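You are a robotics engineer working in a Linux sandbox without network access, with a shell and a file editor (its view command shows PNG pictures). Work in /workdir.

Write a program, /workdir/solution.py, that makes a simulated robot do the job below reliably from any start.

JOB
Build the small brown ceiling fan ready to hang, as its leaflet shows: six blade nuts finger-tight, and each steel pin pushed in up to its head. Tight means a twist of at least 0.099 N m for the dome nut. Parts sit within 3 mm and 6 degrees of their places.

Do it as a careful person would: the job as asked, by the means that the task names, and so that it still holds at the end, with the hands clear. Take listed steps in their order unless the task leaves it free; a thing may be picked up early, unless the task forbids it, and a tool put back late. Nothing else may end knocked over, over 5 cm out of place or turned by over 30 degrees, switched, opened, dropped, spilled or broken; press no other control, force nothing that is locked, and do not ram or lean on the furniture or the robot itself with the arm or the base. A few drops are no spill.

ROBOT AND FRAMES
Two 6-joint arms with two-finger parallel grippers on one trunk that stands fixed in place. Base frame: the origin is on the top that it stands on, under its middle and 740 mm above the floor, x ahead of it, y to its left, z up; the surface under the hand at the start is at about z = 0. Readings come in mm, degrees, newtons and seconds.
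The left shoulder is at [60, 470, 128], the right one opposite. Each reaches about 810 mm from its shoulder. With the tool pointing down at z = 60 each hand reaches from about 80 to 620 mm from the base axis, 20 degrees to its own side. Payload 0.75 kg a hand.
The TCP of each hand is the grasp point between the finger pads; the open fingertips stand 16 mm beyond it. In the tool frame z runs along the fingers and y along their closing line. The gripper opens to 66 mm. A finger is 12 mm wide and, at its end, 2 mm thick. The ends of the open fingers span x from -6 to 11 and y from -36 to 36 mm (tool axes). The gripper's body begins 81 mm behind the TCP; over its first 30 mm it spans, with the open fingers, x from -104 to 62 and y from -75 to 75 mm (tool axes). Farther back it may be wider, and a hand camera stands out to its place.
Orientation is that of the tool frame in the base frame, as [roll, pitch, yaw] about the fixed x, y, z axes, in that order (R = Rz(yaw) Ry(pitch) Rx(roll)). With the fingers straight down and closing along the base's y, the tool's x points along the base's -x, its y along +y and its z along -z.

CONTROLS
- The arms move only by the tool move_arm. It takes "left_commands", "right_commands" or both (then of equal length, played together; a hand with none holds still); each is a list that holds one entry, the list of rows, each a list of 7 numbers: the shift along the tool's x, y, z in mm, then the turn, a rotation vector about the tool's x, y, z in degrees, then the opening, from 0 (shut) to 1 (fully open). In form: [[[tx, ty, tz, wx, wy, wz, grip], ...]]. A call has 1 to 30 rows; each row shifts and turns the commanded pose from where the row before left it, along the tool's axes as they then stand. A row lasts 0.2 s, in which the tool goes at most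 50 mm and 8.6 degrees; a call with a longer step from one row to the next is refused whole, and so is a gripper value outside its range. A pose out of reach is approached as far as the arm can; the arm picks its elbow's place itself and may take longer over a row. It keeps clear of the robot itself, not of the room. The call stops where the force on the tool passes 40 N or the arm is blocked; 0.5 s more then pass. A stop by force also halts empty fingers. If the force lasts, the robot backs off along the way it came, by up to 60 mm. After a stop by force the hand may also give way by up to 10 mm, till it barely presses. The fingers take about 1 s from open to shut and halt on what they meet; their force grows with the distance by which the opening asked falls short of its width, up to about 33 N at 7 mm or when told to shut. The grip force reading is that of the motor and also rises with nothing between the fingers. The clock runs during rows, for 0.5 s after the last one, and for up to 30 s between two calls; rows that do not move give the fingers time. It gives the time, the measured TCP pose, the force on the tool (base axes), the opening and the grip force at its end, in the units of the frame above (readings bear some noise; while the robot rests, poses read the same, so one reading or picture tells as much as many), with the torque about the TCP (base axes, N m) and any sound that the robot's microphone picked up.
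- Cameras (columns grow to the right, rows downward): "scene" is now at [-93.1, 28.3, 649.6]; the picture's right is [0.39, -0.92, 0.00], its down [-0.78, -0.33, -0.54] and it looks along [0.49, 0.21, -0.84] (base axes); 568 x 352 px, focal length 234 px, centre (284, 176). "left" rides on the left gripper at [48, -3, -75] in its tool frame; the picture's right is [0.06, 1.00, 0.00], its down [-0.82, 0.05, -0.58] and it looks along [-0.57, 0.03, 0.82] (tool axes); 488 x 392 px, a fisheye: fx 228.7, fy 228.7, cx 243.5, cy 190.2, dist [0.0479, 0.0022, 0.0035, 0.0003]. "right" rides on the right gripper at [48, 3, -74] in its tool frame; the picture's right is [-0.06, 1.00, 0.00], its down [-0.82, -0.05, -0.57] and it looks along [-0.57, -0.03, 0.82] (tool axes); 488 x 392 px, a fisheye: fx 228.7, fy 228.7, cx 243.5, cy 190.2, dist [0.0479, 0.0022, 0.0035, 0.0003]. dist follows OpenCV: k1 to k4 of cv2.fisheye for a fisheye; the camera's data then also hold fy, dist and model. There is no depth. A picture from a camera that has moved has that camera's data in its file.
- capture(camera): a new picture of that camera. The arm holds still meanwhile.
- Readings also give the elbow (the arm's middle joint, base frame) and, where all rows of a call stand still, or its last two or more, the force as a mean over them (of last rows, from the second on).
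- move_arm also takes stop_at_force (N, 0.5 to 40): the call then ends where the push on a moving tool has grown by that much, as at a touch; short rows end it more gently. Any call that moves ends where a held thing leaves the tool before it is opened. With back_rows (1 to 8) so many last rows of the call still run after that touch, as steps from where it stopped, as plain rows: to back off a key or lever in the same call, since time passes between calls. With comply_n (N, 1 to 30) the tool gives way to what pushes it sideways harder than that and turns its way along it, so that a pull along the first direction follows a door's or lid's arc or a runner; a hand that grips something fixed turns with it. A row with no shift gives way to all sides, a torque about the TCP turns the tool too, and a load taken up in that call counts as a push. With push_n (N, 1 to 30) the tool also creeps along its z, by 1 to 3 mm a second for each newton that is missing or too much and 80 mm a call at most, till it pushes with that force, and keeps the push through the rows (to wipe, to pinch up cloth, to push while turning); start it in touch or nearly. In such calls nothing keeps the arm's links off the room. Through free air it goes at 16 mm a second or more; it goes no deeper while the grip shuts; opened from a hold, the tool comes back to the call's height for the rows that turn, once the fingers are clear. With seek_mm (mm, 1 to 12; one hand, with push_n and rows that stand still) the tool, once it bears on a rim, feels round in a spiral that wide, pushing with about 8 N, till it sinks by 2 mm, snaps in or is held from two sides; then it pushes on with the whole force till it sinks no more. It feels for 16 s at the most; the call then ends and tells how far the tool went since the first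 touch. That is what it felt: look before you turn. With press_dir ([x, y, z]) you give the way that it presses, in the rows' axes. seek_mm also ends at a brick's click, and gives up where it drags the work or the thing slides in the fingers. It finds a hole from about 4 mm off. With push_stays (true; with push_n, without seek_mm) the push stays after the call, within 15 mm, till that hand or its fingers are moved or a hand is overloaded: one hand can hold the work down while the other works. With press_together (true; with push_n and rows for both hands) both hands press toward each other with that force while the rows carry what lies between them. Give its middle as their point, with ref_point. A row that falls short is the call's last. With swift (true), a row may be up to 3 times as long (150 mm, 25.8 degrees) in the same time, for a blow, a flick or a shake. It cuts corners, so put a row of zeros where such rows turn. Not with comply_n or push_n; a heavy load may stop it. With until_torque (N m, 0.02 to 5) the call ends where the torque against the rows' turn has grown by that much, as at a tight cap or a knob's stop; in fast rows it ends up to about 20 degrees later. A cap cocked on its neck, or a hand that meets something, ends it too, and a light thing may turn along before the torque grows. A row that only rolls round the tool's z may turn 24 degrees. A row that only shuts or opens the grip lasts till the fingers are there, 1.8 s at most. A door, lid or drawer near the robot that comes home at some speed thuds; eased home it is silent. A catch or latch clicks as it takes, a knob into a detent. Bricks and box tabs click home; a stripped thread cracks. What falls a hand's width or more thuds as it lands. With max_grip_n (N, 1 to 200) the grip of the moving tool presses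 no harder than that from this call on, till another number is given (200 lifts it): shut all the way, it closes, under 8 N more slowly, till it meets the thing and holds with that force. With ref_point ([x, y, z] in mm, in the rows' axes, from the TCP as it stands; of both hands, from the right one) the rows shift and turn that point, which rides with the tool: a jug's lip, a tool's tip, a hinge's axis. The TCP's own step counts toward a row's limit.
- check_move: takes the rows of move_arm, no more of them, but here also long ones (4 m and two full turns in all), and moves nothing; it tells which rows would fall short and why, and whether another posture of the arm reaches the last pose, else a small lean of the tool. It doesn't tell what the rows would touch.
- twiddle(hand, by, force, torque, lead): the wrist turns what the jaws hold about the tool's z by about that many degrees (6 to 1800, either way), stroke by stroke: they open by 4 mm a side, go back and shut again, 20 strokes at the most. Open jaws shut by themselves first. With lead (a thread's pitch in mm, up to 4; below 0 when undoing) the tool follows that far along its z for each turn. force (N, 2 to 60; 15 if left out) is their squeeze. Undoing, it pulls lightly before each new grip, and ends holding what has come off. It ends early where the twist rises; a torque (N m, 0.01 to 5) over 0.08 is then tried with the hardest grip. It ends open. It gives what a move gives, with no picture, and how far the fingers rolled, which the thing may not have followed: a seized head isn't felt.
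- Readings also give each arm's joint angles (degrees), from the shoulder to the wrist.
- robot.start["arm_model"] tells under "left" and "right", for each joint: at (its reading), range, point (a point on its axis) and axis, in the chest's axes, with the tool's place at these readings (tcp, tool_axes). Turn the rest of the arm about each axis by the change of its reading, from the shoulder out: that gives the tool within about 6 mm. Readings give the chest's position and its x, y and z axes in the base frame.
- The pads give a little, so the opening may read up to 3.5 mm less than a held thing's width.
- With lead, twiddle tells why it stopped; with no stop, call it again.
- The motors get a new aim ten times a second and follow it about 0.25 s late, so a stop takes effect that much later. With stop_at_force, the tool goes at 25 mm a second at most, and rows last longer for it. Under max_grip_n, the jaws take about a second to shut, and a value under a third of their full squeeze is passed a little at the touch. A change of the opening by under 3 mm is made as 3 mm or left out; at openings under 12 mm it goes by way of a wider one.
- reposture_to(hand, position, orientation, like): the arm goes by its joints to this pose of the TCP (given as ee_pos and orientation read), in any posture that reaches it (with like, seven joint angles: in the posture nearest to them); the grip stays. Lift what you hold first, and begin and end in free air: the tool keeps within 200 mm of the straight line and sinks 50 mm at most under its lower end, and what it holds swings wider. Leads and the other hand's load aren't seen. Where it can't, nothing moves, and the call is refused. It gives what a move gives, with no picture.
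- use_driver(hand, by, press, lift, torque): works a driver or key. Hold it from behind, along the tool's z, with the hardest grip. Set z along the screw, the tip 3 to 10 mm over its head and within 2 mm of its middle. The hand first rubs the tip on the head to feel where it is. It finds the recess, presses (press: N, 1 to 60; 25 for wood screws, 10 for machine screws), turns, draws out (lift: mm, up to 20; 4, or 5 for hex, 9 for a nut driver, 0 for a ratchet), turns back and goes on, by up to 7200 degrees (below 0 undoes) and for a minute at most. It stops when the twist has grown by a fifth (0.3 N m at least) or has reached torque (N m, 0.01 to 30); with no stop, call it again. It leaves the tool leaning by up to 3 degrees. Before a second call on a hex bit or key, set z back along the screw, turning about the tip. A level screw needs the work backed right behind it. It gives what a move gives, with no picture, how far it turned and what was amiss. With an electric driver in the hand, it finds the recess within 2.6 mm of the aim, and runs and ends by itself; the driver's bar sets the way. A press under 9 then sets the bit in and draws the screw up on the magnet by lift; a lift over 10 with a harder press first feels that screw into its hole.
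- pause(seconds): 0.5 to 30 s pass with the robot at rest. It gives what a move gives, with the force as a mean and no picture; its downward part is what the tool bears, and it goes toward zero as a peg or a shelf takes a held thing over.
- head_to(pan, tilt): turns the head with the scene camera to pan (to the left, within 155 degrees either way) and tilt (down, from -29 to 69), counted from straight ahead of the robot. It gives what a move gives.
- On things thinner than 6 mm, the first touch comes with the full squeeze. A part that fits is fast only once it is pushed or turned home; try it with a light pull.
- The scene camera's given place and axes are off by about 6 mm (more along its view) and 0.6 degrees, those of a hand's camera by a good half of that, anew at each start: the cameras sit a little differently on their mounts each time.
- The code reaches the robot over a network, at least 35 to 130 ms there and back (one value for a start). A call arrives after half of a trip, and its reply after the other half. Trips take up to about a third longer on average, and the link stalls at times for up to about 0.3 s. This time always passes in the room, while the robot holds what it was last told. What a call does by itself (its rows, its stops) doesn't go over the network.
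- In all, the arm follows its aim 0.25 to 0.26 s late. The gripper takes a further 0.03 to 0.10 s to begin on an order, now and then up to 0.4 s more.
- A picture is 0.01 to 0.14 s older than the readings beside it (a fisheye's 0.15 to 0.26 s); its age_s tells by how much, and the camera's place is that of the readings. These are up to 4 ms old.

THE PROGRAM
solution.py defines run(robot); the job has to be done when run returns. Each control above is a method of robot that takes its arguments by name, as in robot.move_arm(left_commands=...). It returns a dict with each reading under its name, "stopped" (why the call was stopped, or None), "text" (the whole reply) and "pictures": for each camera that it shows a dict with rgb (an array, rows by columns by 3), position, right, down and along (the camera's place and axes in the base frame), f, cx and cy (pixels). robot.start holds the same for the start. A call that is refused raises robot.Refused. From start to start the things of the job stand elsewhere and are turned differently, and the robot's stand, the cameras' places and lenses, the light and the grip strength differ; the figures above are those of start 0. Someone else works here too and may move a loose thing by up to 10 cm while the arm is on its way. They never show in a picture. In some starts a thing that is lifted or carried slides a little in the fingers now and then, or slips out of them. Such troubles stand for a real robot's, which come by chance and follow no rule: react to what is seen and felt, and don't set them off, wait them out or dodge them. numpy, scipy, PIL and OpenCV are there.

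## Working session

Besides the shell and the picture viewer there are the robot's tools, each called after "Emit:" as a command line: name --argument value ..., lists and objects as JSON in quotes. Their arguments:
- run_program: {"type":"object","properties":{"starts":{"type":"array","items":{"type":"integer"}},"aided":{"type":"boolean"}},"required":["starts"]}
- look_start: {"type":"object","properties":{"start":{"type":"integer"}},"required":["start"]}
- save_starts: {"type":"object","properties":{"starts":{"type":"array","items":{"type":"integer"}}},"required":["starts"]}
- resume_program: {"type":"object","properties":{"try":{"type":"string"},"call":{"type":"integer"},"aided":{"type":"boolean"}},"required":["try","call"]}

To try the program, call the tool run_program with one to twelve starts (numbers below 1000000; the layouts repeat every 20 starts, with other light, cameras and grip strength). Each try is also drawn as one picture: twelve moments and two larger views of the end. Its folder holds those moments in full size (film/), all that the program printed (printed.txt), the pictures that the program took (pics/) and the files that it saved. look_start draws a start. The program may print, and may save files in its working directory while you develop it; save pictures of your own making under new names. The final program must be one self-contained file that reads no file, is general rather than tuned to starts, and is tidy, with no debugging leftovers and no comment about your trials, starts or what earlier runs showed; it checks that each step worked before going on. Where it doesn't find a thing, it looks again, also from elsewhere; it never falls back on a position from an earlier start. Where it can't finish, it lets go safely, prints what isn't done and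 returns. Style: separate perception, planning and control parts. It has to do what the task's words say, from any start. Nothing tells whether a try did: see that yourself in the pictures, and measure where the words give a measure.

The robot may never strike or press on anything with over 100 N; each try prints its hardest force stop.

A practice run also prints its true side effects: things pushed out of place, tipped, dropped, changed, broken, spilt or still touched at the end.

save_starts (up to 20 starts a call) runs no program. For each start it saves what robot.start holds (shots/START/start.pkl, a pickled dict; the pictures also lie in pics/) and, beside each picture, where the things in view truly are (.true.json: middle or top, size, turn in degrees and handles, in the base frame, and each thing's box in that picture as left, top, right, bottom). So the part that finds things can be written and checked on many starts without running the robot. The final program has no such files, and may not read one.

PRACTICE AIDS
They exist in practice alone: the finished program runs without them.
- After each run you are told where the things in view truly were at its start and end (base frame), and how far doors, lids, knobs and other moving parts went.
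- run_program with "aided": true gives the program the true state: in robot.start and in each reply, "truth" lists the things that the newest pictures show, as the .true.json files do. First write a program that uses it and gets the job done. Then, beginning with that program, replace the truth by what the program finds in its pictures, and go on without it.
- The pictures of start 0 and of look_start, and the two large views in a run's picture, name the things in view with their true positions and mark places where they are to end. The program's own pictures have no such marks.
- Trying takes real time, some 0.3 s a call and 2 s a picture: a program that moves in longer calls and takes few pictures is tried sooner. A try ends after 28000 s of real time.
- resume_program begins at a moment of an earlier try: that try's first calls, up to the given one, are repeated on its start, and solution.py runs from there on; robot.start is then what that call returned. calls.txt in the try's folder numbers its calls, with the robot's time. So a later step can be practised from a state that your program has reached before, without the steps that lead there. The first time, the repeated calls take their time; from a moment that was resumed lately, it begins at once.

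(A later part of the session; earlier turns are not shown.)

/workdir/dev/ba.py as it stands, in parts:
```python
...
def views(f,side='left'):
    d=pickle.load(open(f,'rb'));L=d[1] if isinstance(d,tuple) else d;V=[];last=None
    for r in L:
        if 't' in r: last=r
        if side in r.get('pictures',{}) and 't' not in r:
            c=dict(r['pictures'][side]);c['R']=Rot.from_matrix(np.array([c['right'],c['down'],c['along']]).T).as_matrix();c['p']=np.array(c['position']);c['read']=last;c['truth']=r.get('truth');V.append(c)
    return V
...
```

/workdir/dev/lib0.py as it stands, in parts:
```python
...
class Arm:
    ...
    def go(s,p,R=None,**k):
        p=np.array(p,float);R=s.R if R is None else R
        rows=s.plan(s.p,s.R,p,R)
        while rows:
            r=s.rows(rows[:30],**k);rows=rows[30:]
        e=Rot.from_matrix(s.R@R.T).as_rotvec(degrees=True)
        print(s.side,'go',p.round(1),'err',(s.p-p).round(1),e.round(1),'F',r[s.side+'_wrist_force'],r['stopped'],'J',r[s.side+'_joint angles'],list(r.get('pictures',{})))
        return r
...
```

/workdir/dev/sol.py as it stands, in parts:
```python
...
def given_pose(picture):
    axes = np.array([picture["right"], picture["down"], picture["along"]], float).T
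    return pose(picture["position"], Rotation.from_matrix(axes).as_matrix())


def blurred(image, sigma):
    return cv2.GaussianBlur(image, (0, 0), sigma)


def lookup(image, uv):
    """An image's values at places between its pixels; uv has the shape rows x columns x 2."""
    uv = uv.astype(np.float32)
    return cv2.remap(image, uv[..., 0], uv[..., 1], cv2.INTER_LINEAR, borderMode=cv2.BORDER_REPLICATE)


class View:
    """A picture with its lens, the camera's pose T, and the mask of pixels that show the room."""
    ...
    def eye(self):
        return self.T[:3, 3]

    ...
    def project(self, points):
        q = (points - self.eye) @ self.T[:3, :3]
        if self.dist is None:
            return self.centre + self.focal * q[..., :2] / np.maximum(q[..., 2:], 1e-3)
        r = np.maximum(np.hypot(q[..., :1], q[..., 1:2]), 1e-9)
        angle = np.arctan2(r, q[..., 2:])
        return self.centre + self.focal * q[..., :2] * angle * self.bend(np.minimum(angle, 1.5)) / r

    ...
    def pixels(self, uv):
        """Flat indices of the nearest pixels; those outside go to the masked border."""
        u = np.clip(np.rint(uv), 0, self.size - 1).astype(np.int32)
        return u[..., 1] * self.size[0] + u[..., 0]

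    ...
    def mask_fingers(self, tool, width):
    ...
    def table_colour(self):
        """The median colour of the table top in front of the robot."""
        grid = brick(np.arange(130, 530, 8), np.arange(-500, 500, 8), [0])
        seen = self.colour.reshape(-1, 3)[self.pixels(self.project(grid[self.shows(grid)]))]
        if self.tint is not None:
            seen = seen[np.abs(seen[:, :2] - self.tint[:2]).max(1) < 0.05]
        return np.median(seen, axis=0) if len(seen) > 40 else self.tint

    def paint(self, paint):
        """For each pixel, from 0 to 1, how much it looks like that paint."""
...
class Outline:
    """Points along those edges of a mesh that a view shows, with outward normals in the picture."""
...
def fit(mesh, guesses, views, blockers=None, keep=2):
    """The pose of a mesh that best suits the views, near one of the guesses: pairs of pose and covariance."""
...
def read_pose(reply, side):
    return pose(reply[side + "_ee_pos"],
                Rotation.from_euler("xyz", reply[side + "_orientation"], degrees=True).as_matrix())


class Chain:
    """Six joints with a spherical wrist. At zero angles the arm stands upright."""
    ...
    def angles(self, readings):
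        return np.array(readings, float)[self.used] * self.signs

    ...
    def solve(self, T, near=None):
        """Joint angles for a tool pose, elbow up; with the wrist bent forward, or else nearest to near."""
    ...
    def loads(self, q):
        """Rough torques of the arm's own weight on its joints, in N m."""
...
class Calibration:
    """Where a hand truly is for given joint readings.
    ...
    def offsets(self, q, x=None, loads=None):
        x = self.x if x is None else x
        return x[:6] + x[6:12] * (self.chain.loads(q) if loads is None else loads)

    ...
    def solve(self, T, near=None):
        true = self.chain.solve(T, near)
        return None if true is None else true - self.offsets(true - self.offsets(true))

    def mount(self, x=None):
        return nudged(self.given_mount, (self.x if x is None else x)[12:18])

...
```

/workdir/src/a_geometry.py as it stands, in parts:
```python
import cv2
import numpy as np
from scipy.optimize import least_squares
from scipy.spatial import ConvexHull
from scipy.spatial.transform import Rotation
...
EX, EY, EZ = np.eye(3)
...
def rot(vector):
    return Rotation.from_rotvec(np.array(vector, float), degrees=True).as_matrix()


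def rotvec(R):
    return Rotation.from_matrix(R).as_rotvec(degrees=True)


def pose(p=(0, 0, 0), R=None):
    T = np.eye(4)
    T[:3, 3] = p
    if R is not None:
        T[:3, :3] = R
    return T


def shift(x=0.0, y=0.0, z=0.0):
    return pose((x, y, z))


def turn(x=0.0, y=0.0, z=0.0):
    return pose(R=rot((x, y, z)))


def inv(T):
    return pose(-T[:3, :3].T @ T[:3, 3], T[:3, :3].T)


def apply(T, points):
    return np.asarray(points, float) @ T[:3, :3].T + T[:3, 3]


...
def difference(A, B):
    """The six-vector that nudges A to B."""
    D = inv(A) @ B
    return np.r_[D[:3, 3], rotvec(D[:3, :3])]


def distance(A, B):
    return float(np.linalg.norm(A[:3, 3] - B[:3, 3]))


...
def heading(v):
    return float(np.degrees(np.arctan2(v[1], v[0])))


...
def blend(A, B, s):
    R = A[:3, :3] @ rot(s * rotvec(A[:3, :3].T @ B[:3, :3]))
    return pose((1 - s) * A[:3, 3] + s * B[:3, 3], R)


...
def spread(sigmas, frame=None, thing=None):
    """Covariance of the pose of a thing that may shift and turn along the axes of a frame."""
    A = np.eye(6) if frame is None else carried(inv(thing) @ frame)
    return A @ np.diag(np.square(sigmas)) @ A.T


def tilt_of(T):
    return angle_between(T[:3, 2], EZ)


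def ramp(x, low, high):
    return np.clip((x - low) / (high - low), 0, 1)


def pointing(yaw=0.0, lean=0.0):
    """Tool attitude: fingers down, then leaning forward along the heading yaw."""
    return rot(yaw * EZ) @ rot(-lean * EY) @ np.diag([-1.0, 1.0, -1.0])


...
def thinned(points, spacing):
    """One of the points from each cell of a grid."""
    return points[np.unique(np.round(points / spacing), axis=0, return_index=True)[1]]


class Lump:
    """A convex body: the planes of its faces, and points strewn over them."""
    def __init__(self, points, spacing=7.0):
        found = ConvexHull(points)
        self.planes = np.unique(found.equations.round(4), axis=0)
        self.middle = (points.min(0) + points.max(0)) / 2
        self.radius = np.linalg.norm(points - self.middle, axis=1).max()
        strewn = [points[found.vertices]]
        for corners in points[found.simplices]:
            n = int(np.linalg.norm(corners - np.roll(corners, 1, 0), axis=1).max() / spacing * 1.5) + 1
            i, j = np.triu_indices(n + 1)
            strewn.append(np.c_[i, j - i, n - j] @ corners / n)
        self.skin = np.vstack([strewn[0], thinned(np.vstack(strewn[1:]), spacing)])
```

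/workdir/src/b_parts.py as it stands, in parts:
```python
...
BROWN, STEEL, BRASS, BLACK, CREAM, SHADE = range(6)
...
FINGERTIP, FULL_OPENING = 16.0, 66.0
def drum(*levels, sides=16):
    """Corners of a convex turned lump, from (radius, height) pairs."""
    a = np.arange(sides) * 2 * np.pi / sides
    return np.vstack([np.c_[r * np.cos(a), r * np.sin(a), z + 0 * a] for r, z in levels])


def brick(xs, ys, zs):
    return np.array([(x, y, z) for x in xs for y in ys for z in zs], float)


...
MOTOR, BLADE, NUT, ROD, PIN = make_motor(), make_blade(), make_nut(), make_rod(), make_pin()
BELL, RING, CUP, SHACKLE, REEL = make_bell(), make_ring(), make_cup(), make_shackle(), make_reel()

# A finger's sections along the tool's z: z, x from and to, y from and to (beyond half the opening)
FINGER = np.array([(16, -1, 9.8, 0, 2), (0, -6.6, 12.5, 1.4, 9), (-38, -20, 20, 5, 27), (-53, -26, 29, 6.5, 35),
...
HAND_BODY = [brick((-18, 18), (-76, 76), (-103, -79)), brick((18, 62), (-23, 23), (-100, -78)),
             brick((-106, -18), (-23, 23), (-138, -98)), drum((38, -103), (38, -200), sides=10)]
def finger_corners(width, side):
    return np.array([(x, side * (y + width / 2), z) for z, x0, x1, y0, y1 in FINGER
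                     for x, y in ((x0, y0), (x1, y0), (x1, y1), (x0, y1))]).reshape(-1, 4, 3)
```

View /workdir/view/a.png

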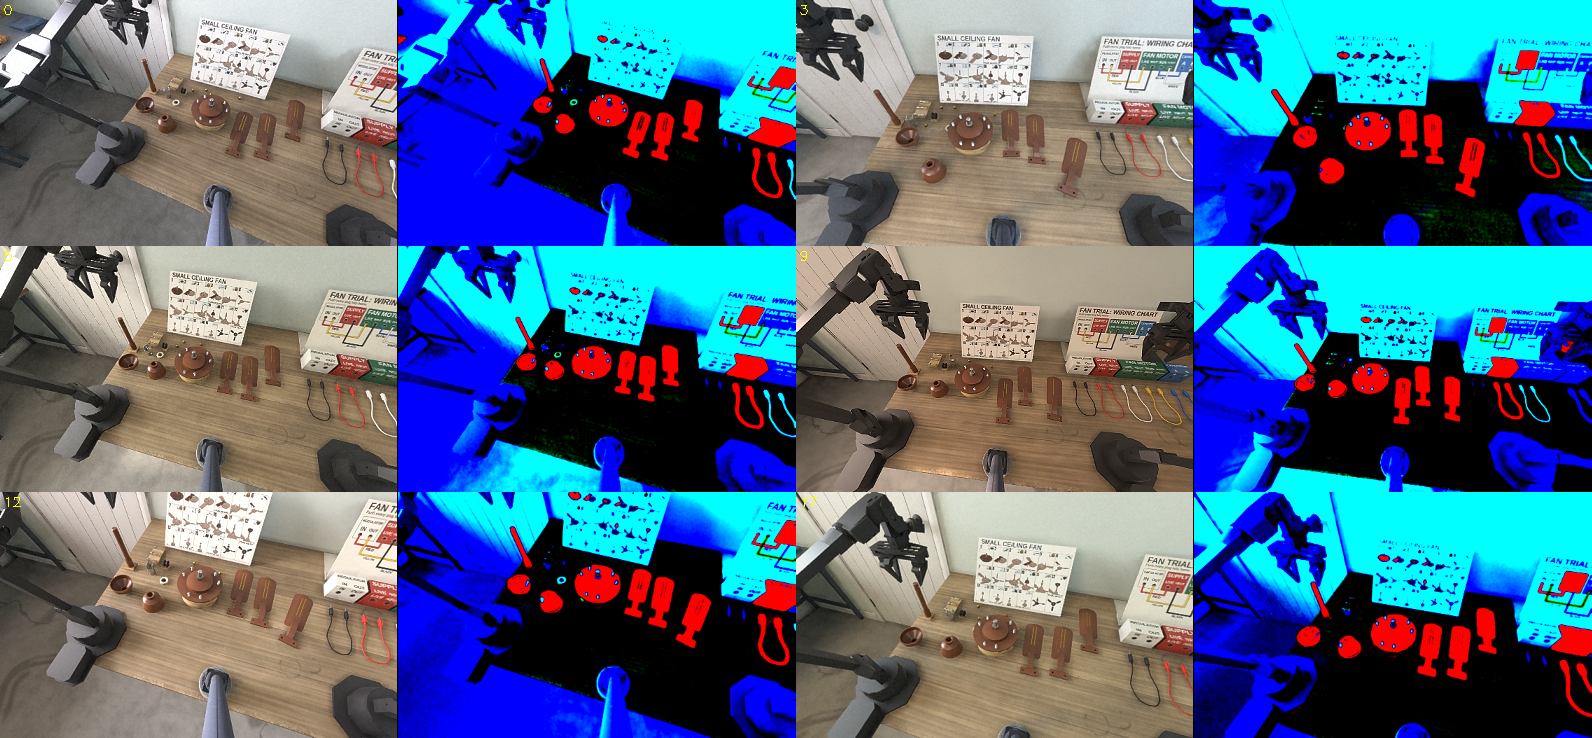

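```bash
cd /workdir; python3 - <<'E'
s=open('src/a_geometry.py').read()
s=s.replace('''        self.planes = np.unique(found.equations.round(4), axis=0)
''','''        bounds = np.vstack([np.c_[np.eye(3), -points.max(0)], np.c_[-np.eye(3), points.min(0)]])
        self.planes = np.unique(np.vstack([found.equations, bounds]).round(4), axis=0)
        self.corners = points[found.vertices]
''').replace("strewn = [points[found.vertices]]","strewn = []").replace("np.vstack([strewn[0], thinned(np.vstack(strewn[1:]), spacing)])","np.vstack([self.corners, thinned(np.vstack(strewn), spacing)])")
open('src/a_geometry.py','w').write(s)
s=open('src/b_parts.py').read()
s=s.replace('''# A finger's sections''','''KIT = {BLADE: 3, ROD: 1, BELL: 1, CUP: 1, RING: 1, REEL: 1, SHACKLE: 1, PIN: 3, NUT: 6}

# The ways in which each part may rest: its pose over the table, the turn that repeats it, and its holder if any
RESTS = {kind: [(np.eye(4), kind.period, None)] for kind in (MOTOR, BLADE, BELL, CUP, RING, SHACKLE, NUT)}
RESTS[ROD] = [(shift(z=10), 180, Lump(brick((-23, 23), (-23, 23), (0, 10))))]
RESTS[PIN] = [(shift(z=14.3) @ turn(x=90), 360, Lump(brick((-22, 22), (-40, 11), (0, 8))))]
RESTS[REEL] = [(shift(z=23) @ turn(x=90), 180, Lump(brick((-19, 19), (-16, 16), (0, 13)))),
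               (shift(z=9.5), 0, None)]

# A finger's sections''')
open('src/b_parts.py','w').write(s)
E
cat > src/e_scene.py <<'E'


# ======================================================================================
# Perception: finding the parts on the table
# ======================================================================================

TABLE_AREA = (90.0, 620.0, -420.0, 540.0)


class Thing:
    """A part and where it is. It is loose on the table until it is fitted to the fan."""

    def __init__(self, kind, T):
        self.kind, self.T, self.fitted = kind, T, False

    @property
    def middle(self):
        return apply(self.T, self.kind.middle)


def on_table(T, place, yaw, height=0.8, tilt=0.5):
    """A guess for a resting part, with the doubt about its place and its heading."""
    return T, spread([place, place, height, tilt, tilt, yaw], pose(T[:3, 3]), T)


def blockers_of(things):
    return np.vstack([np.zeros((0, 3, 3))] + [apply(t.T, t.kind.mesh.triangles) for t in things])


def around(point, reach):
    return (max(point[0] - reach, TABLE_AREA[0]), min(point[0] + reach, TABLE_AREA[1]),
            max(point[1] - reach, TABLE_AREA[2]), min(point[1] + reach, TABLE_AREA[3]))


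class TableMap:
    """Several views laid flat on levels over the table, without the things that are known already."""

    def __init__(self, views, known, area, step, border):
        self.views, self.step, self.border = views, step, int(border / step) + 2
        self.xs, self.ys = (np.arange(low - self.border * step, high + self.border * step, step)
                            for low, high in (area[:2], area[2:]))
        self.layers, self.masks = {}, [view.free.copy() for view in views]
        for view, mask in zip(views, self.masks):
            for thing in known:
                for lump in thing.kind.lumps:
                    uv = view.project(apply(thing.T, lump.skin))
                    if np.ptp(uv, axis=0).max() < 600:
                        outline = cv2.convexHull(np.rint(np.clip(uv, -2000, 2000)).astype(np.int32))
                        cv2.fillConvexPoly(mask, outline, 0)
                        cv2.polylines(mask, [outline], True, 0, 3)

    def layer(self, paint, z):
        """How much each place on that level looks like the paint, and how well it is seen."""
        if (paint, z) not in self.layers:
            points = np.dstack(np.broadcast_arrays(self.xs[:, None], self.ys, z))
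            total = seen = 0
            for view, mask in zip(self.views, self.masks):
                k = view.pixels(view.project(points))
                weight = mask.ravel()[k] * 400 / np.linalg.norm(points - view.eye, axis=2)
                total, seen = total + weight * view.paint(paint).ravel()[k], seen + weight
            self.layers[paint, z] = np.float32([total, seen]) / np.float32(seen + 0.1)
        return self.layers[paint, z]

    def mean(self, paint, points):
        total, b = 0, self.border
        for x, y, z in points:
            i, j = round(x / self.step), round(y / self.step)
            layer = self.layer(paint, 2 * self.step * round(z / self.step / 2))
            total = total + layer[:, b + i:len(self.xs) - b + i, b + j:len(self.ys) - b + j]
        return total[0] / np.maximum(total[1], 0.6 * len(points))

    def peaks(self, kind, rest, period, count):
        """The poses at which a part's paint fills its inside and stops at its border."""
        skin = apply(rest, kind.skin)
        directions = drum((1, 0), sides=12)
        halo = skin[(skin @ directions.T).argmax(0)] + max(6.0, 2 * self.step) * directions
        halo[:, 2] = skin[:, 2].min()
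        oblong = np.ptp(skin[:, :2], axis=0).max() > 1.7 * np.ptp(skin[:, :2], axis=0).min()
        yaws = np.arange(0, period, 6 if kind.radius > 60 else 15) if oblong else [0]
        scores = np.array([self.mean(kind.paint, apply(turn(z=yaw) @ rest, kind.core))
                           - 0.6 * self.mean(kind.paint, apply(turn(z=yaw), halo)) for yaw in yaws])
        best = blurred(scores.max(0), 0.7)
        size = 2 * int(0.4 * np.ptp(skin[:, :2], axis=0).min() / self.step) + 3
        tops = np.argwhere((best >= cv2.dilate(best, np.ones((size, size)))) & (best > 0.1))
        tops = sorted(tops, key=lambda ij: -best[tuple(ij)])[:count]
        return [(best[i, j], shift(self.xs[i + self.border], self.ys[j + self.border])
                 @ turn(z=yaws[scores[:, i, j].argmax()]) @ rest, oblong) for i, j in tops]


def best_views(views, kind, T, blockers, count):
    """The views that show most of a part."""
    sizes = [len(o) * o.spacing for o in (Outline(view, kind.mesh, T, blockers, 80) for view in views)]
    return [views[k] for k in np.argsort(sizes)[::-1][:count] if sizes[k] > 12]


def headings(T, period, oblong, place):
    """Guesses that cover all the headings that a part at about T may have."""
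    if not period:
        return [on_table(T, place, 0.1)]
    if oblong:
        turns = [0] + [180] * (period == 360)
        return [on_table(T @ (turn(x=a) if tilt_of(T) > 45 else turn(z=a)), place, 6) for a in turns[:1]]
    return [on_table(pose(T[:3, 3], rot(a * EZ) @ T[:3, :3]), place, 6) for a in np.arange(0, period, 15)]


def overlaps(kind, T, things):
    core = apply(T, kind.core)
    return any(((apply(inv(t.T), core) @ lump.planes[:, :3].T + lump.planes[:, 3]).max(1) < 1).mean() > 0.3
               for t in things for lump in t.kind.lumps)


def detect(kind, views, known, count, area=TABLE_AREA, rests=None):
    """Up to count parts of a kind that rest within an area; each comes with its fit and its holder."""
    step = 4.0 if kind.radius > 40 else 2.0
    table = TableMap(views, known, area, step, np.abs(kind.skin).max() + 25)
    blockers, found = blockers_of(known), []
    for rest, period, holder in rests or RESTS[kind]:
        for score, T, oblong in table.peaks(kind, rest, period, 2 * count + 2):
            chosen = best_views(views, kind, T, blockers, 3)
            if chosen:
                result = fit(kind.mesh, headings(T, period, oblong, step + 1.5), chosen, blockers)
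                result.merit = result.support + 0.5 * result.contrast + 0.5 * score
                result.holder = holder and (holder, result.T @ inv(rest))
                found.append(result)
    taken, results = list(known), []
    for result in sorted(found, key=lambda r: -r.merit):
        if len(results) < count and result.merit > 0.9 and not overlaps(kind, result.T, taken):
            taken.append(Thing(kind, result.T))
            results.append(result)
    return results


def find_backdrop(view):
    """Lumps for the leaflet and the other pale boards that stand behind the parts, leaning back."""
    xs, lumps = np.arange(330, 900, 4), []
    for y in np.arange(TABLE_AREA[2], 440, 30):
        points = brick(xs, y + np.arange(0, 31, 10), [0]).reshape(len(xs), -1, 3)
        pale = lookup(np.maximum(view.paint(STEEL), view.paint(CREAM)), view.project(points))
        onward = cv2.blur(pale, (1, 25), anchor=(0, 0))
        hits = ((pale > 0.6) & (onward > 0.7)).any(1)
        if hits.any():
            x = xs[hits.argmax()] - 3
            lumps.append(Lump(np.array([(x + dx, y + dy, z) for dx, z in ((0, 0), (200, 0), (115, 310), (200, 310))
                                        for dy in (0, 30)], float), 100))
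    return lumps
E
cat > src/f_planning.py <<'E'


# ======================================================================================
# Planning: free space and ways through it
# ======================================================================================

class Trouble(Exception):
    """A step cannot go on as it was planned."""


class Obstacles:
    """Convex lumps at their places, over the table."""

    def __init__(self, placed):
        self.planes = [lump.planes @ inv(T) for lump, T in placed]
        self.middles = np.array([apply(T, lump.middle) for lump, T in placed])
        self.radii = np.array([lump.radius for lump, _ in placed])

    def gap(self, points, margins, limit=30.0, table=True):
        """The least distance of the points, less their margins, to anything; at most limit."""
        least = min(limit, (points[:, 2] - margins).min()) if table else limit
        near = cdist(points, self.middles) - self.radii - margins[:, None] < least
        for k in np.nonzero(near.any(0))[0]:
            planes, chosen = self.planes[k], near[:, k]
            least = min(least, ((points[chosen] @ planes[:, :3].T + planes[:, 3]).max(1) - margins[chosen]).min())
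        return least


class Room:
    """All that is known to stand on the table."""

    def __init__(self, shoulders):
        self.things = []
        self.fixtures = [(Lump(drum((55, 0), (55, 110)), 100), np.eye(4)),
                         (Lump(drum((40, 110), (40, 700)), 100), np.eye(4))]
        for x, y, _ in shoulders:
            self.fixtures += [(Lump(drum((108, 0), (108, 25), (70, 60)), 100), shift(x, y)),
                              (Lump(drum((75, 0), (75, 170)), 100), shift(x, y))]

    def others(self, *things):
        return [t for t in self.things if t not in things]

    def obstacles(self, without=(), extra=()):
        things = self.others(*without) + list(extra)
        return Obstacles(self.fixtures + [(lump, t.T) for t in things for lump in t.kind.lumps])


def finger_skin():
    corners = finger_corners(0, 1)
    return np.vstack([Lump(np.vstack([a, b]), spacing).skin
                      for a, b, spacing in zip(corners, corners[1:], (3.5, 6, 8, 10, 10))])


FINGER_SKIN = finger_skin()
BODY_SKIN = np.vstack([Lump(points, 14).skin for points in HAND_BODY])


def hand_skin(width):
    """Points on the hand, and margins for them that grow with their distance from the fingertips."""
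    finger = FINGER_SKIN + (0, width / 2, 0)
    points = np.vstack([finger, finger * (1, -1, 1), BODY_SKIN])
    return points, 0.6 + 0.045 * (FINGERTIP - points[:, 2])


class Planner:
    """Postures and routes of one arm."""

    REACH = np.array([7.5, 7.5, 6.0, 3.5, 3.5, 3.0])

    def __init__(self, calibration):
        self.calibration, self.chain = calibration, calibration.chain
        self.limits = self.chain.limits + (6, -6)
        self.limits[2], self.limits[4, 0] = (24, 150), 14
        self.random = np.random.default_rng(0)

    def posture(self, T):
        q = self.calibration.solve(T)
        if q is None or (q < self.limits[:, 0]).any() or (q > self.limits[:, 1]).any():
            return None
        return q if np.hypot(*(T[:2, 3] - self.chain.shoulder[:2])) > 160 else None

    def strain(self, q):
        """A cost for postures near the joints' limits."""
        room = np.minimum(q - self.limits[:, 0], self.limits[:, 1] - q)
        return float((ramp(room, 25, 0) ** 2).sum())

    def gap(self, q, obstacles, width, load=None):
        """Free distance round the arm; load holds the points of what it carries, in the tool's axes."""
        frames = self.chain.frames(q + self.calibration.offsets(q))
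        shoulder, elbow, wrist = (frames[k][:3, 3] for k in (1, 2, 4))
        links = np.vstack([np.linspace((shoulder + elbow) / 2, elbow, 4), np.linspace(elbow, wrist, 9)])
        points, margins = hand_skin(width)
        if load is not None:
            points, margins = np.vstack([points, load]), np.r_[margins, np.zeros(len(load))]
        return obstacles.gap(np.vstack([apply(frames[-1], points), links]), np.r_[margins, np.full(len(links), 52)])

    def least_gap(self, poses, obstacles, width, load=None):
        """The least free distance along straight lines through the poses; below zero if they cannot be passed."""
        least, last = 30.0, None
        for A, B in zip(poses, poses[1:] or poses):
            for s in np.linspace(0, 1, int(distance(A, B) / 12) + 2):
                q = self.posture(blend(A, B, s))
                if q is None or last is not None and np.abs(q - last).max() > 25:
                    return -99.0
                least, last = min(least, self.gap(q, obstacles, width, load)), q
                if least < 0:
                    return least
        return least

    def length(self, a, b):
        return np.linalg.norm((a - b) * self.REACH, axis=-1)

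    def route(self, start, goal, obstacles, width, load=None, margin=16.0):
        """Postures between which the arm can go straight in its joints."""
        ends = [(q, self.gap(q, obstacles, width, load) - 1) for q in (start, goal)]

        def free(a, b):
            n = int(self.length(a, b) / 12) + 2
            for k in self.random.permutation(n):
                q = a + (b - a) * k / (n - 1)
                needed = min([margin] + [gap + 0.12 * self.length(q, end) for end, gap in ends])
                if self.gap(q, obstacles, width, load) < needed:
                    return False
            return True

        if free(start, goal):
            return [start, goal]
        trees = [[[start]], [[goal]]]
        for k in range(500):
            tree, other = trees[k % 2], trees[1 - k % 2]
            scatter = min(0.4 + k / 60, 2.5) * np.array([14, 12, 14, 14, 16, 25])
            q = start + (goal - start) * self.random.random() + scatter * (self.random.normal(size=6) - np.eye(6)[1])
            q = np.clip(q, self.limits[:, 0], self.limits[:, 1])
            branch = min(tree, key=lambda path: self.length(path[-1], q))
            q = branch[-1] + (q - branch[-1]) * min(1.0, 300 / (self.length(branch[-1], q) + 1e-9))
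            if self.posture(self.calibration.tool(q)) is None or not free(branch[-1], q):
                continue
            tree.append(branch + [q])
            meet = min(other, key=lambda path: self.length(path[-1], q))
            if free(q, meet[-1]):
                return shortened((tree[-1] + meet[::-1])[::-1 if k % 2 else 1], free)
        raise Trouble("no free way for the arm")

    def vantages(self, target, reach, attitudes, obstacles, width=FULL_OPENING, load=None):
        """Those postures with the given yaws and leans from which the camera sees a target beyond the fingers."""
        for yaw, lean in attitudes:
            tool = pose(target, pointing(yaw, lean))
            q = self.posture(tool @ pose(-self.calibration.mount()[:3, 3] - reach * (rot(-15 * EY) @ EZ)))
            if q is not None and self.gap(q, obstacles, width, load) > 15:
                yield q


def shortened(path, free):
    result, i = [path[0]], 0
    while i < len(path) - 1:
        i = next(j for j in range(len(path) - 1, i, -1) if j == i + 1 or free(path[i], path[j]))
        result.append(path[i])
    return result
E
cat > src/h_control.py <<'E'


# ======================================================================================
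# Control of one arm
# ======================================================================================

class Arm:
    """Moves an arm by its calibrated pose, and takes its pictures.

    Friction holds each joint until its aim is some way ahead of it. The arm keeps that lead in its commands,
    on the side toward which the joint is to go.
    """

    def __init__(self, robot, side):
        self.robot, self.side = robot, side
        self.chain = Chain(robot.start, side)
        picture = robot.start["pictures"][side]
        self.calibration = Calibration(self.chain, inv(read_pose(robot.start, side)) @ given_pose(picture))
        self.planner = Planner(self.calibration)
        self.tint = View(picture, given_pose(picture)).table_colour()
        self.lead = np.array([0.16, 0.52, 0.42, 0.16, 0.16, 0.16])
        self.grip = 1.0
        self.note(robot.start)
        self.aim = self.q.copy()

    def note(self, reply):
        self.reply = reply
        joints = self.chain.angles(reply[self.side + "_joint angles"])
        self.q = self.chain.solve(read_pose(reply, self.side), joints)
        if self.q is None:
            self.q = joints
        self.width = reply[self.side + "_gripper_width"]

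    @property
    def tool(self):
        return self.calibration.tool(self.q)

    def sag(self, q):
        return -0.05 * np.abs(self.chain.loads(q)) * np.eye(6)[1]

    def view_of(self, picture, q, width):
        tool = self.calibration.tool(q)
        view = View(picture, tool @ self.calibration.mount(), self.tint)
        view.mask_fingers(tool, width)
        view.shot = picture, q, width
        return view

    def look(self):
        picture = self.robot.capture(camera=self.side)["pictures"][self.side]
        q = self.chain.solve(given_pose(picture) @ inv(self.calibration.given_mount), self.q)
        if q is not None:
            self.q = q
        return self.view_of(picture, self.q, self.width)

    def send(self, aims, rest=2, **options):
        """Command the aims in turn, one row each; tells whether the arm was stopped on the way."""
        rows, ends, last = [], [], self.chain.tool(self.aim)
        for aim in list(aims) + [aims[-1] if len(aims) else self.aim] * rest:
            goal = self.chain.tool(aim)
            step = difference(last, goal)
            n = int(max(np.linalg.norm(step[:3]) / 48, np.linalg.norm(step[3:]) / 8.4)) + 1
            parts = [blend(last, goal, k / n) for k in range(n + 1)]
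            rows += [[*map(float, difference(a, b)), float(self.grip)] for a, b in zip(parts, parts[1:])]
            ends += [aim] * n
            last = goal
        for k in range(0, len(rows), 30):
            self.note(self.robot.move_arm(**{self.side + "_commands": [rows[k:k + 30]]}, **options))
            self.aim = ends[k:k + 30][-1]
            if self.reply["stopped"] or any("out of reach" in key for key in self.reply):
                self.aim = self.q.copy()
                return True
        return False

    def follow(self, path, rest=2, touching=False, **options):
        """Go through postures. Unless the hand may be touching something, a stop is a trouble."""
        start, due = self.q.copy(), self.q.copy()
        lead, sides, aims = self.aim - self.q - self.sag(self.q), np.zeros(6), []
        for q in path:
            moving = np.abs(q - due) > 0.02
            sides = np.where(moving, np.sign(q - due), sides)
            lead = np.where(moving, sides * self.lead, lead)
            if not aims:
                aims.append(due + lead + self.sag(due))
            due = np.where(moving, q, due)
            aims.append(due + lead + self.sag(due))
        stopped = self.send(aims, rest, **options)
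        if stopped and not touching:
            raise Trouble(f"the {self.side} arm was stopped: {self.reply['stopped'] or 'out of reach'}")
        if not touching:
            slid = (sides != 0) & (np.abs(self.q - start) > 0.1) & (np.abs(self.q - due) < 1.5)
            self.aim = np.where(slid, self.q + lead + self.sag(self.q), self.aim)
        return stopped

    def travel(self, route):
        for a, b in zip(route, route[1:]):
            tools = [self.chain.tool(q) for q in np.linspace(a, b, 9)]
            steps = np.array([difference(A, B) for A, B in zip(tools, tools[1:])])
            rows = 8 * max(np.linalg.norm(steps[:, :3], axis=1).max() / 40,
                           np.linalg.norm(steps[:, 3:], axis=1).max() / 7.8)
            self.follow([a + (b - a) * s for s in eased(rows)], rest=2 if b is route[-1] else 0)

    def postures(self, goal, step):
        start, q, path = self.tool, self.q, []
        for s in eased(max(distance(start, goal) / step, np.linalg.norm(difference(start, goal)[3:]) / 4)):
            q = self.calibration.solve(blend(start, goal, s), q)
            if q is None:
                raise Trouble("a pose is out of reach")
            path.append(q)
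        return path

    def line(self, goal, step=12.0, **options):
        return self.follow(self.postures(goal, step), **options)

    def settle(self, goal, point=(0, 0, 0), within=0.3, loose=None, tries=5):
        """Bring a point that rides with the tool exactly to its place; along the direction loose it may miss."""
        weights = np.diag([1, 1, 1, 0.8, 0.8, 0.5])
        if loose is not None:
            weights[:3, :3] -= 0.75 * np.outer(loose, loose)

        def miss(q):
            T = self.calibration.tool(q)
            return weights @ np.r_[apply(goal, point) - apply(T, point), rotvec(goal[:3, :3] @ T[:3, :3].T)]

        for _ in range(tries):
            error = miss(self.q)
            if np.linalg.norm(error[:3]) < within and np.linalg.norm(error[3:]) < 0.3 + within:
                break
            J = np.array([(error - miss(self.q + step)) / 0.01 for step in 0.01 * np.eye(6)]).T
            self.follow([self.q + self.cheapest_step(J, error)])
        return np.linalg.norm(miss(self.q)[:3])

    def cheapest_step(self, J, error):
        """The joints' step against an error. A joint stays put if its friction would add more error than it saves."""
        lead = self.aim - self.q - self.sag(self.q)
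        best = (np.inf, None)
        for chosen in itertools.product((False, True), repeat=6):
            k, step = np.array(chosen), np.zeros(6)
            step[k] = np.linalg.solve(J[:, k].T @ J[:, k] + 0.01 * np.eye(k.sum()), J[:, k].T @ error)
            scatter = np.where(step * lead > 0, 0.04, 0.04 + 0.2 * self.lead) * k
            cost = ((error - J @ step) ** 2).sum() + ((J * scatter) ** 2).sum()
            best = min(best, (cost, step), key=lambda pair: pair[0])
        return best[1]

    def open_to(self, width, **options):
        self.grip = float(np.clip(width / FULL_OPENING, 0, 1))
        self.send([], rest=1, **options)
        return self.width


def eased(rows):
    """Fractions of a way, one for each row, that start and end gently."""
    n = int(np.ceil(rows))
    speeds = np.ones(max(n, 1)) if n < 4 else np.r_[0.35, 0.7, np.ones(n - 2), 0.65, 0.3]
    return np.cumsum(speeds) / speeds.sum()
E
sed -i 's/^from scipy.optimize import least_squares$//; s/^from scipy.spatial import ConvexHull$/from scipy.spatial import ConvexHull\nfrom scipy.spatial.distance import cdist/; 1s/^import cv2/import itertools\n\nimport cv2/' src/a_geometry.py; python3 - <<'E'
s=open('/workdir/src/a_geometry.py').read().replace('import numpy as np\n\nfrom','import numpy as np\nfrom');open('/workdir/src/a_geometry.py','w').write(s)
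E
cat > dev/t_scene.py <<'E'
exec(open('/workdir/dev/dbg.py').read())
for s in range(20):
    st=start(s);p=st['pictures']['scene'];v=View(p,given_pose(p));t=time.time()
    r=detect(MOTOR,[v],[],1);t=time.time()-t;B=find_backdrop(v)
    print(s,[(x.T[:3,3].round(1),round(heading(x.T[:3,0]),1),round(x.merit,2)) for x in r],round(t,1),[int(b.corners[:,0].min()) for b in B])
E
python3 dev/t_scene.py
```

```text
Traceback (most recent call last):
  File "/workdir/dev/t_scene.py", line 4, in <module>
    r=detect(MOTOR,[v],[],1);t=time.time()-t;B=find_backdrop(v)
  File "/workdir/dev/sol.py", line 1034, in detect
    for score, T, oblong in table.peaks(kind, rest, period, 2 * count + 2):
                            ~~~~~~~~~~~^^^^^^^^^^^^^^^^^^^^^^^^^^^^^^^^^^^
  File "/workdir/dev/sol.py", line 996, in peaks
    scores = np.array([self.mean(kind.paint, apply(turn(z=yaw) @ rest, kind.core))
                       ~~~~~~~~~^^^^^^^^^^^^^^^^^^^^^^^^^^^^^^^^^^^^^^^^^^^^^^^^^^
  File "/workdir/dev/sol.py", line 984, in mean
    layer = self.layer(paint, 2 * self.step * round(z / self.step / 2))
  File "/workdir/dev/sol.py", line 975, in layer
    weight = mask.ravel()[k] * 400 / np.linalg.norm(points - view.eye, axis=2)
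             ~~~~~~~~~~~~~~~~^~~~~
OverflowError: Python integer 400 out of bounds for uint8
```

```bash
cd /workdir; python3 - <<'E'
s=open('src/e_scene.py').read()
s=s.replace("mask.ravel()[k] * 400 /","mask.ravel()[k] * 400.0 /")
a=s.index('def headings(');b=s.index('def overlaps(')
s=s[:a]+'''def turned(T, yaw, about=None):
    """T turned about an upright line through a point, or through its origin."""
    about = T[:3, 3] if about is None else about
    return pose(about) @ turn(z=yaw) @ pose(-about) @ T


def headings(kind, T, period, oblong, place):
    """Guesses that cover the headings which a part found at about T may have."""
    if not period:
        return [on_table(T, place, 0.1)]
    yaws = np.arange(0, period, 180 if oblong else 15)
    return [on_table(turned(T, yaw, apply(T, kind.middle)), place, 6) for yaw in yaws]


'''+s[b:]
s=s.replace("headings(T, period, oblong","headings(kind, T, period, oblong")
open('src/e_scene.py','w').write(s)
E
python3 dev/t_scene.py; wc -l src/*
```

```text
0 [(array([336.5, 154. ,  -0.3]), 1.1, np.float32(1.57))] 0.3 [479, 479, 479, 747, 747, 747, 743, 743, 743, 739, 739, 551, 551, 551, 551, 547, 547, 547, 547, 543, 543, 543, 543, 539, 539, 539, 555, 643, 727]
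1 [(array([335.2, 144.7,   0.1]), 0.3, np.float32(1.64))] 0.4 [475, 475, 475, 743, 743, 743, 743, 743, 743, 743, 739, 539, 539, 539, 535, 535, 535, 531, 531, 531, 527, 527, 523, 527, 523, 523, 551, 631, 711]
2 [(array([326.6, 153.6,  -0.1]), 0.4, np.float32(1.62))] 0.4 [459, 459, 459, 727, 727, 727, 727, 727, 727, 727, 719, 539, 539, 535, 535, 535, 535, 535, 535, 531, 531, 531, 531, 531, 527, 527, 551, 635, 727]
3 [(array([336.5, 141.1,   0.1]), -0.3, np.float32(1.61))] 0.4 [475, 475, 751, 751, 747, 743, 743, 743, 739, 739, 551, 547, 547, 543, 543, 543, 539, 539, 539, 535, 535, 535, 535, 531, 531, 535, 611, 695, 743]
4 [(array([349. , 151.2,   0.8]), -0.1, np.float32(1.6))] 0.4 [491, 487, 767, 767, 767, 767, 767, 767, 763, 623, 559, 559, 559, 559, 559, 559, 559, 559, 559, 559, 559, 559, 559, 559, 559, 591, 691, 763, 763]
5 [(array([330. , 152.2,   0.3]), 0.5, np.float32(1.59))] 0.3 [471, 467, 467, 739, 739, 739, 739, 739, 735, 735, 735, 687, 543, 543, 543, 543, 543, 543, 543, 543, 543, 543, 543, 547, 547, 547, 547, 583, 667]
6 [(array([331.7, 136.1,  -0.2]), -0.1, np.float32(1.56))] 0.4 [471, 471, 739, 739, 739, 735, 735, 735, 735, 731, 587, 519, 519, 523, 523, 527, 527, 527, 531, 531, 531, 531, 535, 535, 539, 539, 607, 707, 731]
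7 [(array([329.7, 144.1,  -0.3]), -0.1, np.float32(1.55))] 0.3 [463, 463, 463, 731, 731, 727, 727, 727, 727, 727, 539, 515, 515, 519, 519, 519, 519, 523, 523, 523, 523, 523, 523, 527, 527, 531, 611, 707, 735]
8 [(array([347.6, 146.4,   1.3]), -0.6, np.float32(1.57))] 0.3 [487, 487, 771, 771, 767, 767, 767, 767, 763, 655, 547, 547, 547, 551, 551, 555, 555, 559, 559, 559, 563, 563, 563, 567, 567, 575, 667, 763, 767]
9 [(array([342.2, 164.5,   0.6]), 0.4, np.float32(1.62))] 0.3 [479, 479, 479, 755, 755, 755, 755, 755, 559, 543, 543, 543, 543, 543, 539, 539, 539, 539, 539, 539, 539, 535, 535, 539, 595, 707, 759, 759, 759]
10 [(array([340.5, 153.6,  -0. ]), 0.6, np.float32(1.61))] 0.3 [475, 475, 475, 747, 747, 747, 747, 747, 747, 743, 743, 575, 531, 531, 535, 535, 539, 539, 543, 543, 543, 543, 547, 551, 551, 551, 555, 619, 715]
11 [(array([341. , 154.4,   0.6]), 0.6, np.float32(1.6))] 0.3 [491, 491, 491, 767, 767, 763, 763, 763, 763, 763, 763, 559, 559, 559, 559, 559, 559, 559, 559, 559, 559, 559, 559, 559, 559, 559, 559, 627, 711]
12 [(array([345.5, 150.3,   0.6]), 0.1, np.float32(1.61))] 0.3 [483, 483, 483, 759, 759, 759, 759, 759, 759, 759, 759, 755, 571, 559, 559, 563, 563, 563, 563, 563, 563, 563, 563, 563, 567, 567, 567, 567, 615]
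13 [(array([324.1, 163.4,   0.1]), 0.3, np.float32(1.58))] 0.3 [455, 455, 455, 723, 723, 723, 723, 723, 723, 723, 719, 719, 539, 539, 539, 539, 539, 539, 539, 539, 539, 539, 539, 539, 539, 539, 539, 551, 639]
14 [(array([342.8, 147. ,   1.2]), 0.2, np.float32(1.61))] 0.3 [483, 483, 763, 763, 763, 763, 759, 759, 759, 683, 539, 539, 539, 543, 543, 543, 543, 543, 543, 543, 547, 547, 547, 547, 547, 551, 639, 731, 759]
15 [(array([338.8, 144. ,   0.1]), 0.1, np.float32(1.59))] 0.3 [479, 479, 479, 747, 747, 747, 747, 747, 743, 643, 539, 539, 539, 539, 543, 539, 539, 543, 543, 543, 543, 543, 543, 543, 543, 587, 687, 743, 743]
16 [(array([343.6, 151.9,   0.4]), 0.5, np.float32(1.6))] 0.3 [475, 475, 475, 747, 747, 747, 747, 747, 747, 747, 563, 559, 559, 559, 559, 563, 563, 563, 563, 563, 563, 563, 563, 563, 567, 567, 651, 751, 759]
17 [(array([349.9, 142.6,  -0. ]), -0.1, np.float32(1.55))] 0.3 [491, 491, 771, 767, 767, 767, 767, 763, 763, 611, 563, 563, 563, 563, 559, 559, 559, 555, 555, 551, 551, 551, 551, 547, 547, 599, 695, 759, 759]
18 [(array([347. , 143.4,   0.3]), -0.3, np.float32(1.61))] 0.3 [479, 479, 755, 755, 755, 755, 755, 755, 755, 755, 555, 551, 551, 551, 551, 547, 547, 547, 547, 547, 547, 547, 547, 543, 543, 547, 623, 711, 767]
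19 [(array([331.8, 157.2,  -0.2]), 0.8, np.float32(1.62))] 0.3 [467, 467, 467, 735, 735, 735, 731, 731, 735, 731, 659, 539, 539, 539, 539, 539, 539, 539, 539, 539, 539, 539, 535, 535, 535, 539, 583, 679, 727]
  232 src/a_geometry.py
  164 src/b_parts.py
  332 src/c_vision.py
  188 src/d_chain.py
  149 src/e_scene.py
  158 src/f_planning.py
  154 src/h_control.py
 1377 total
```

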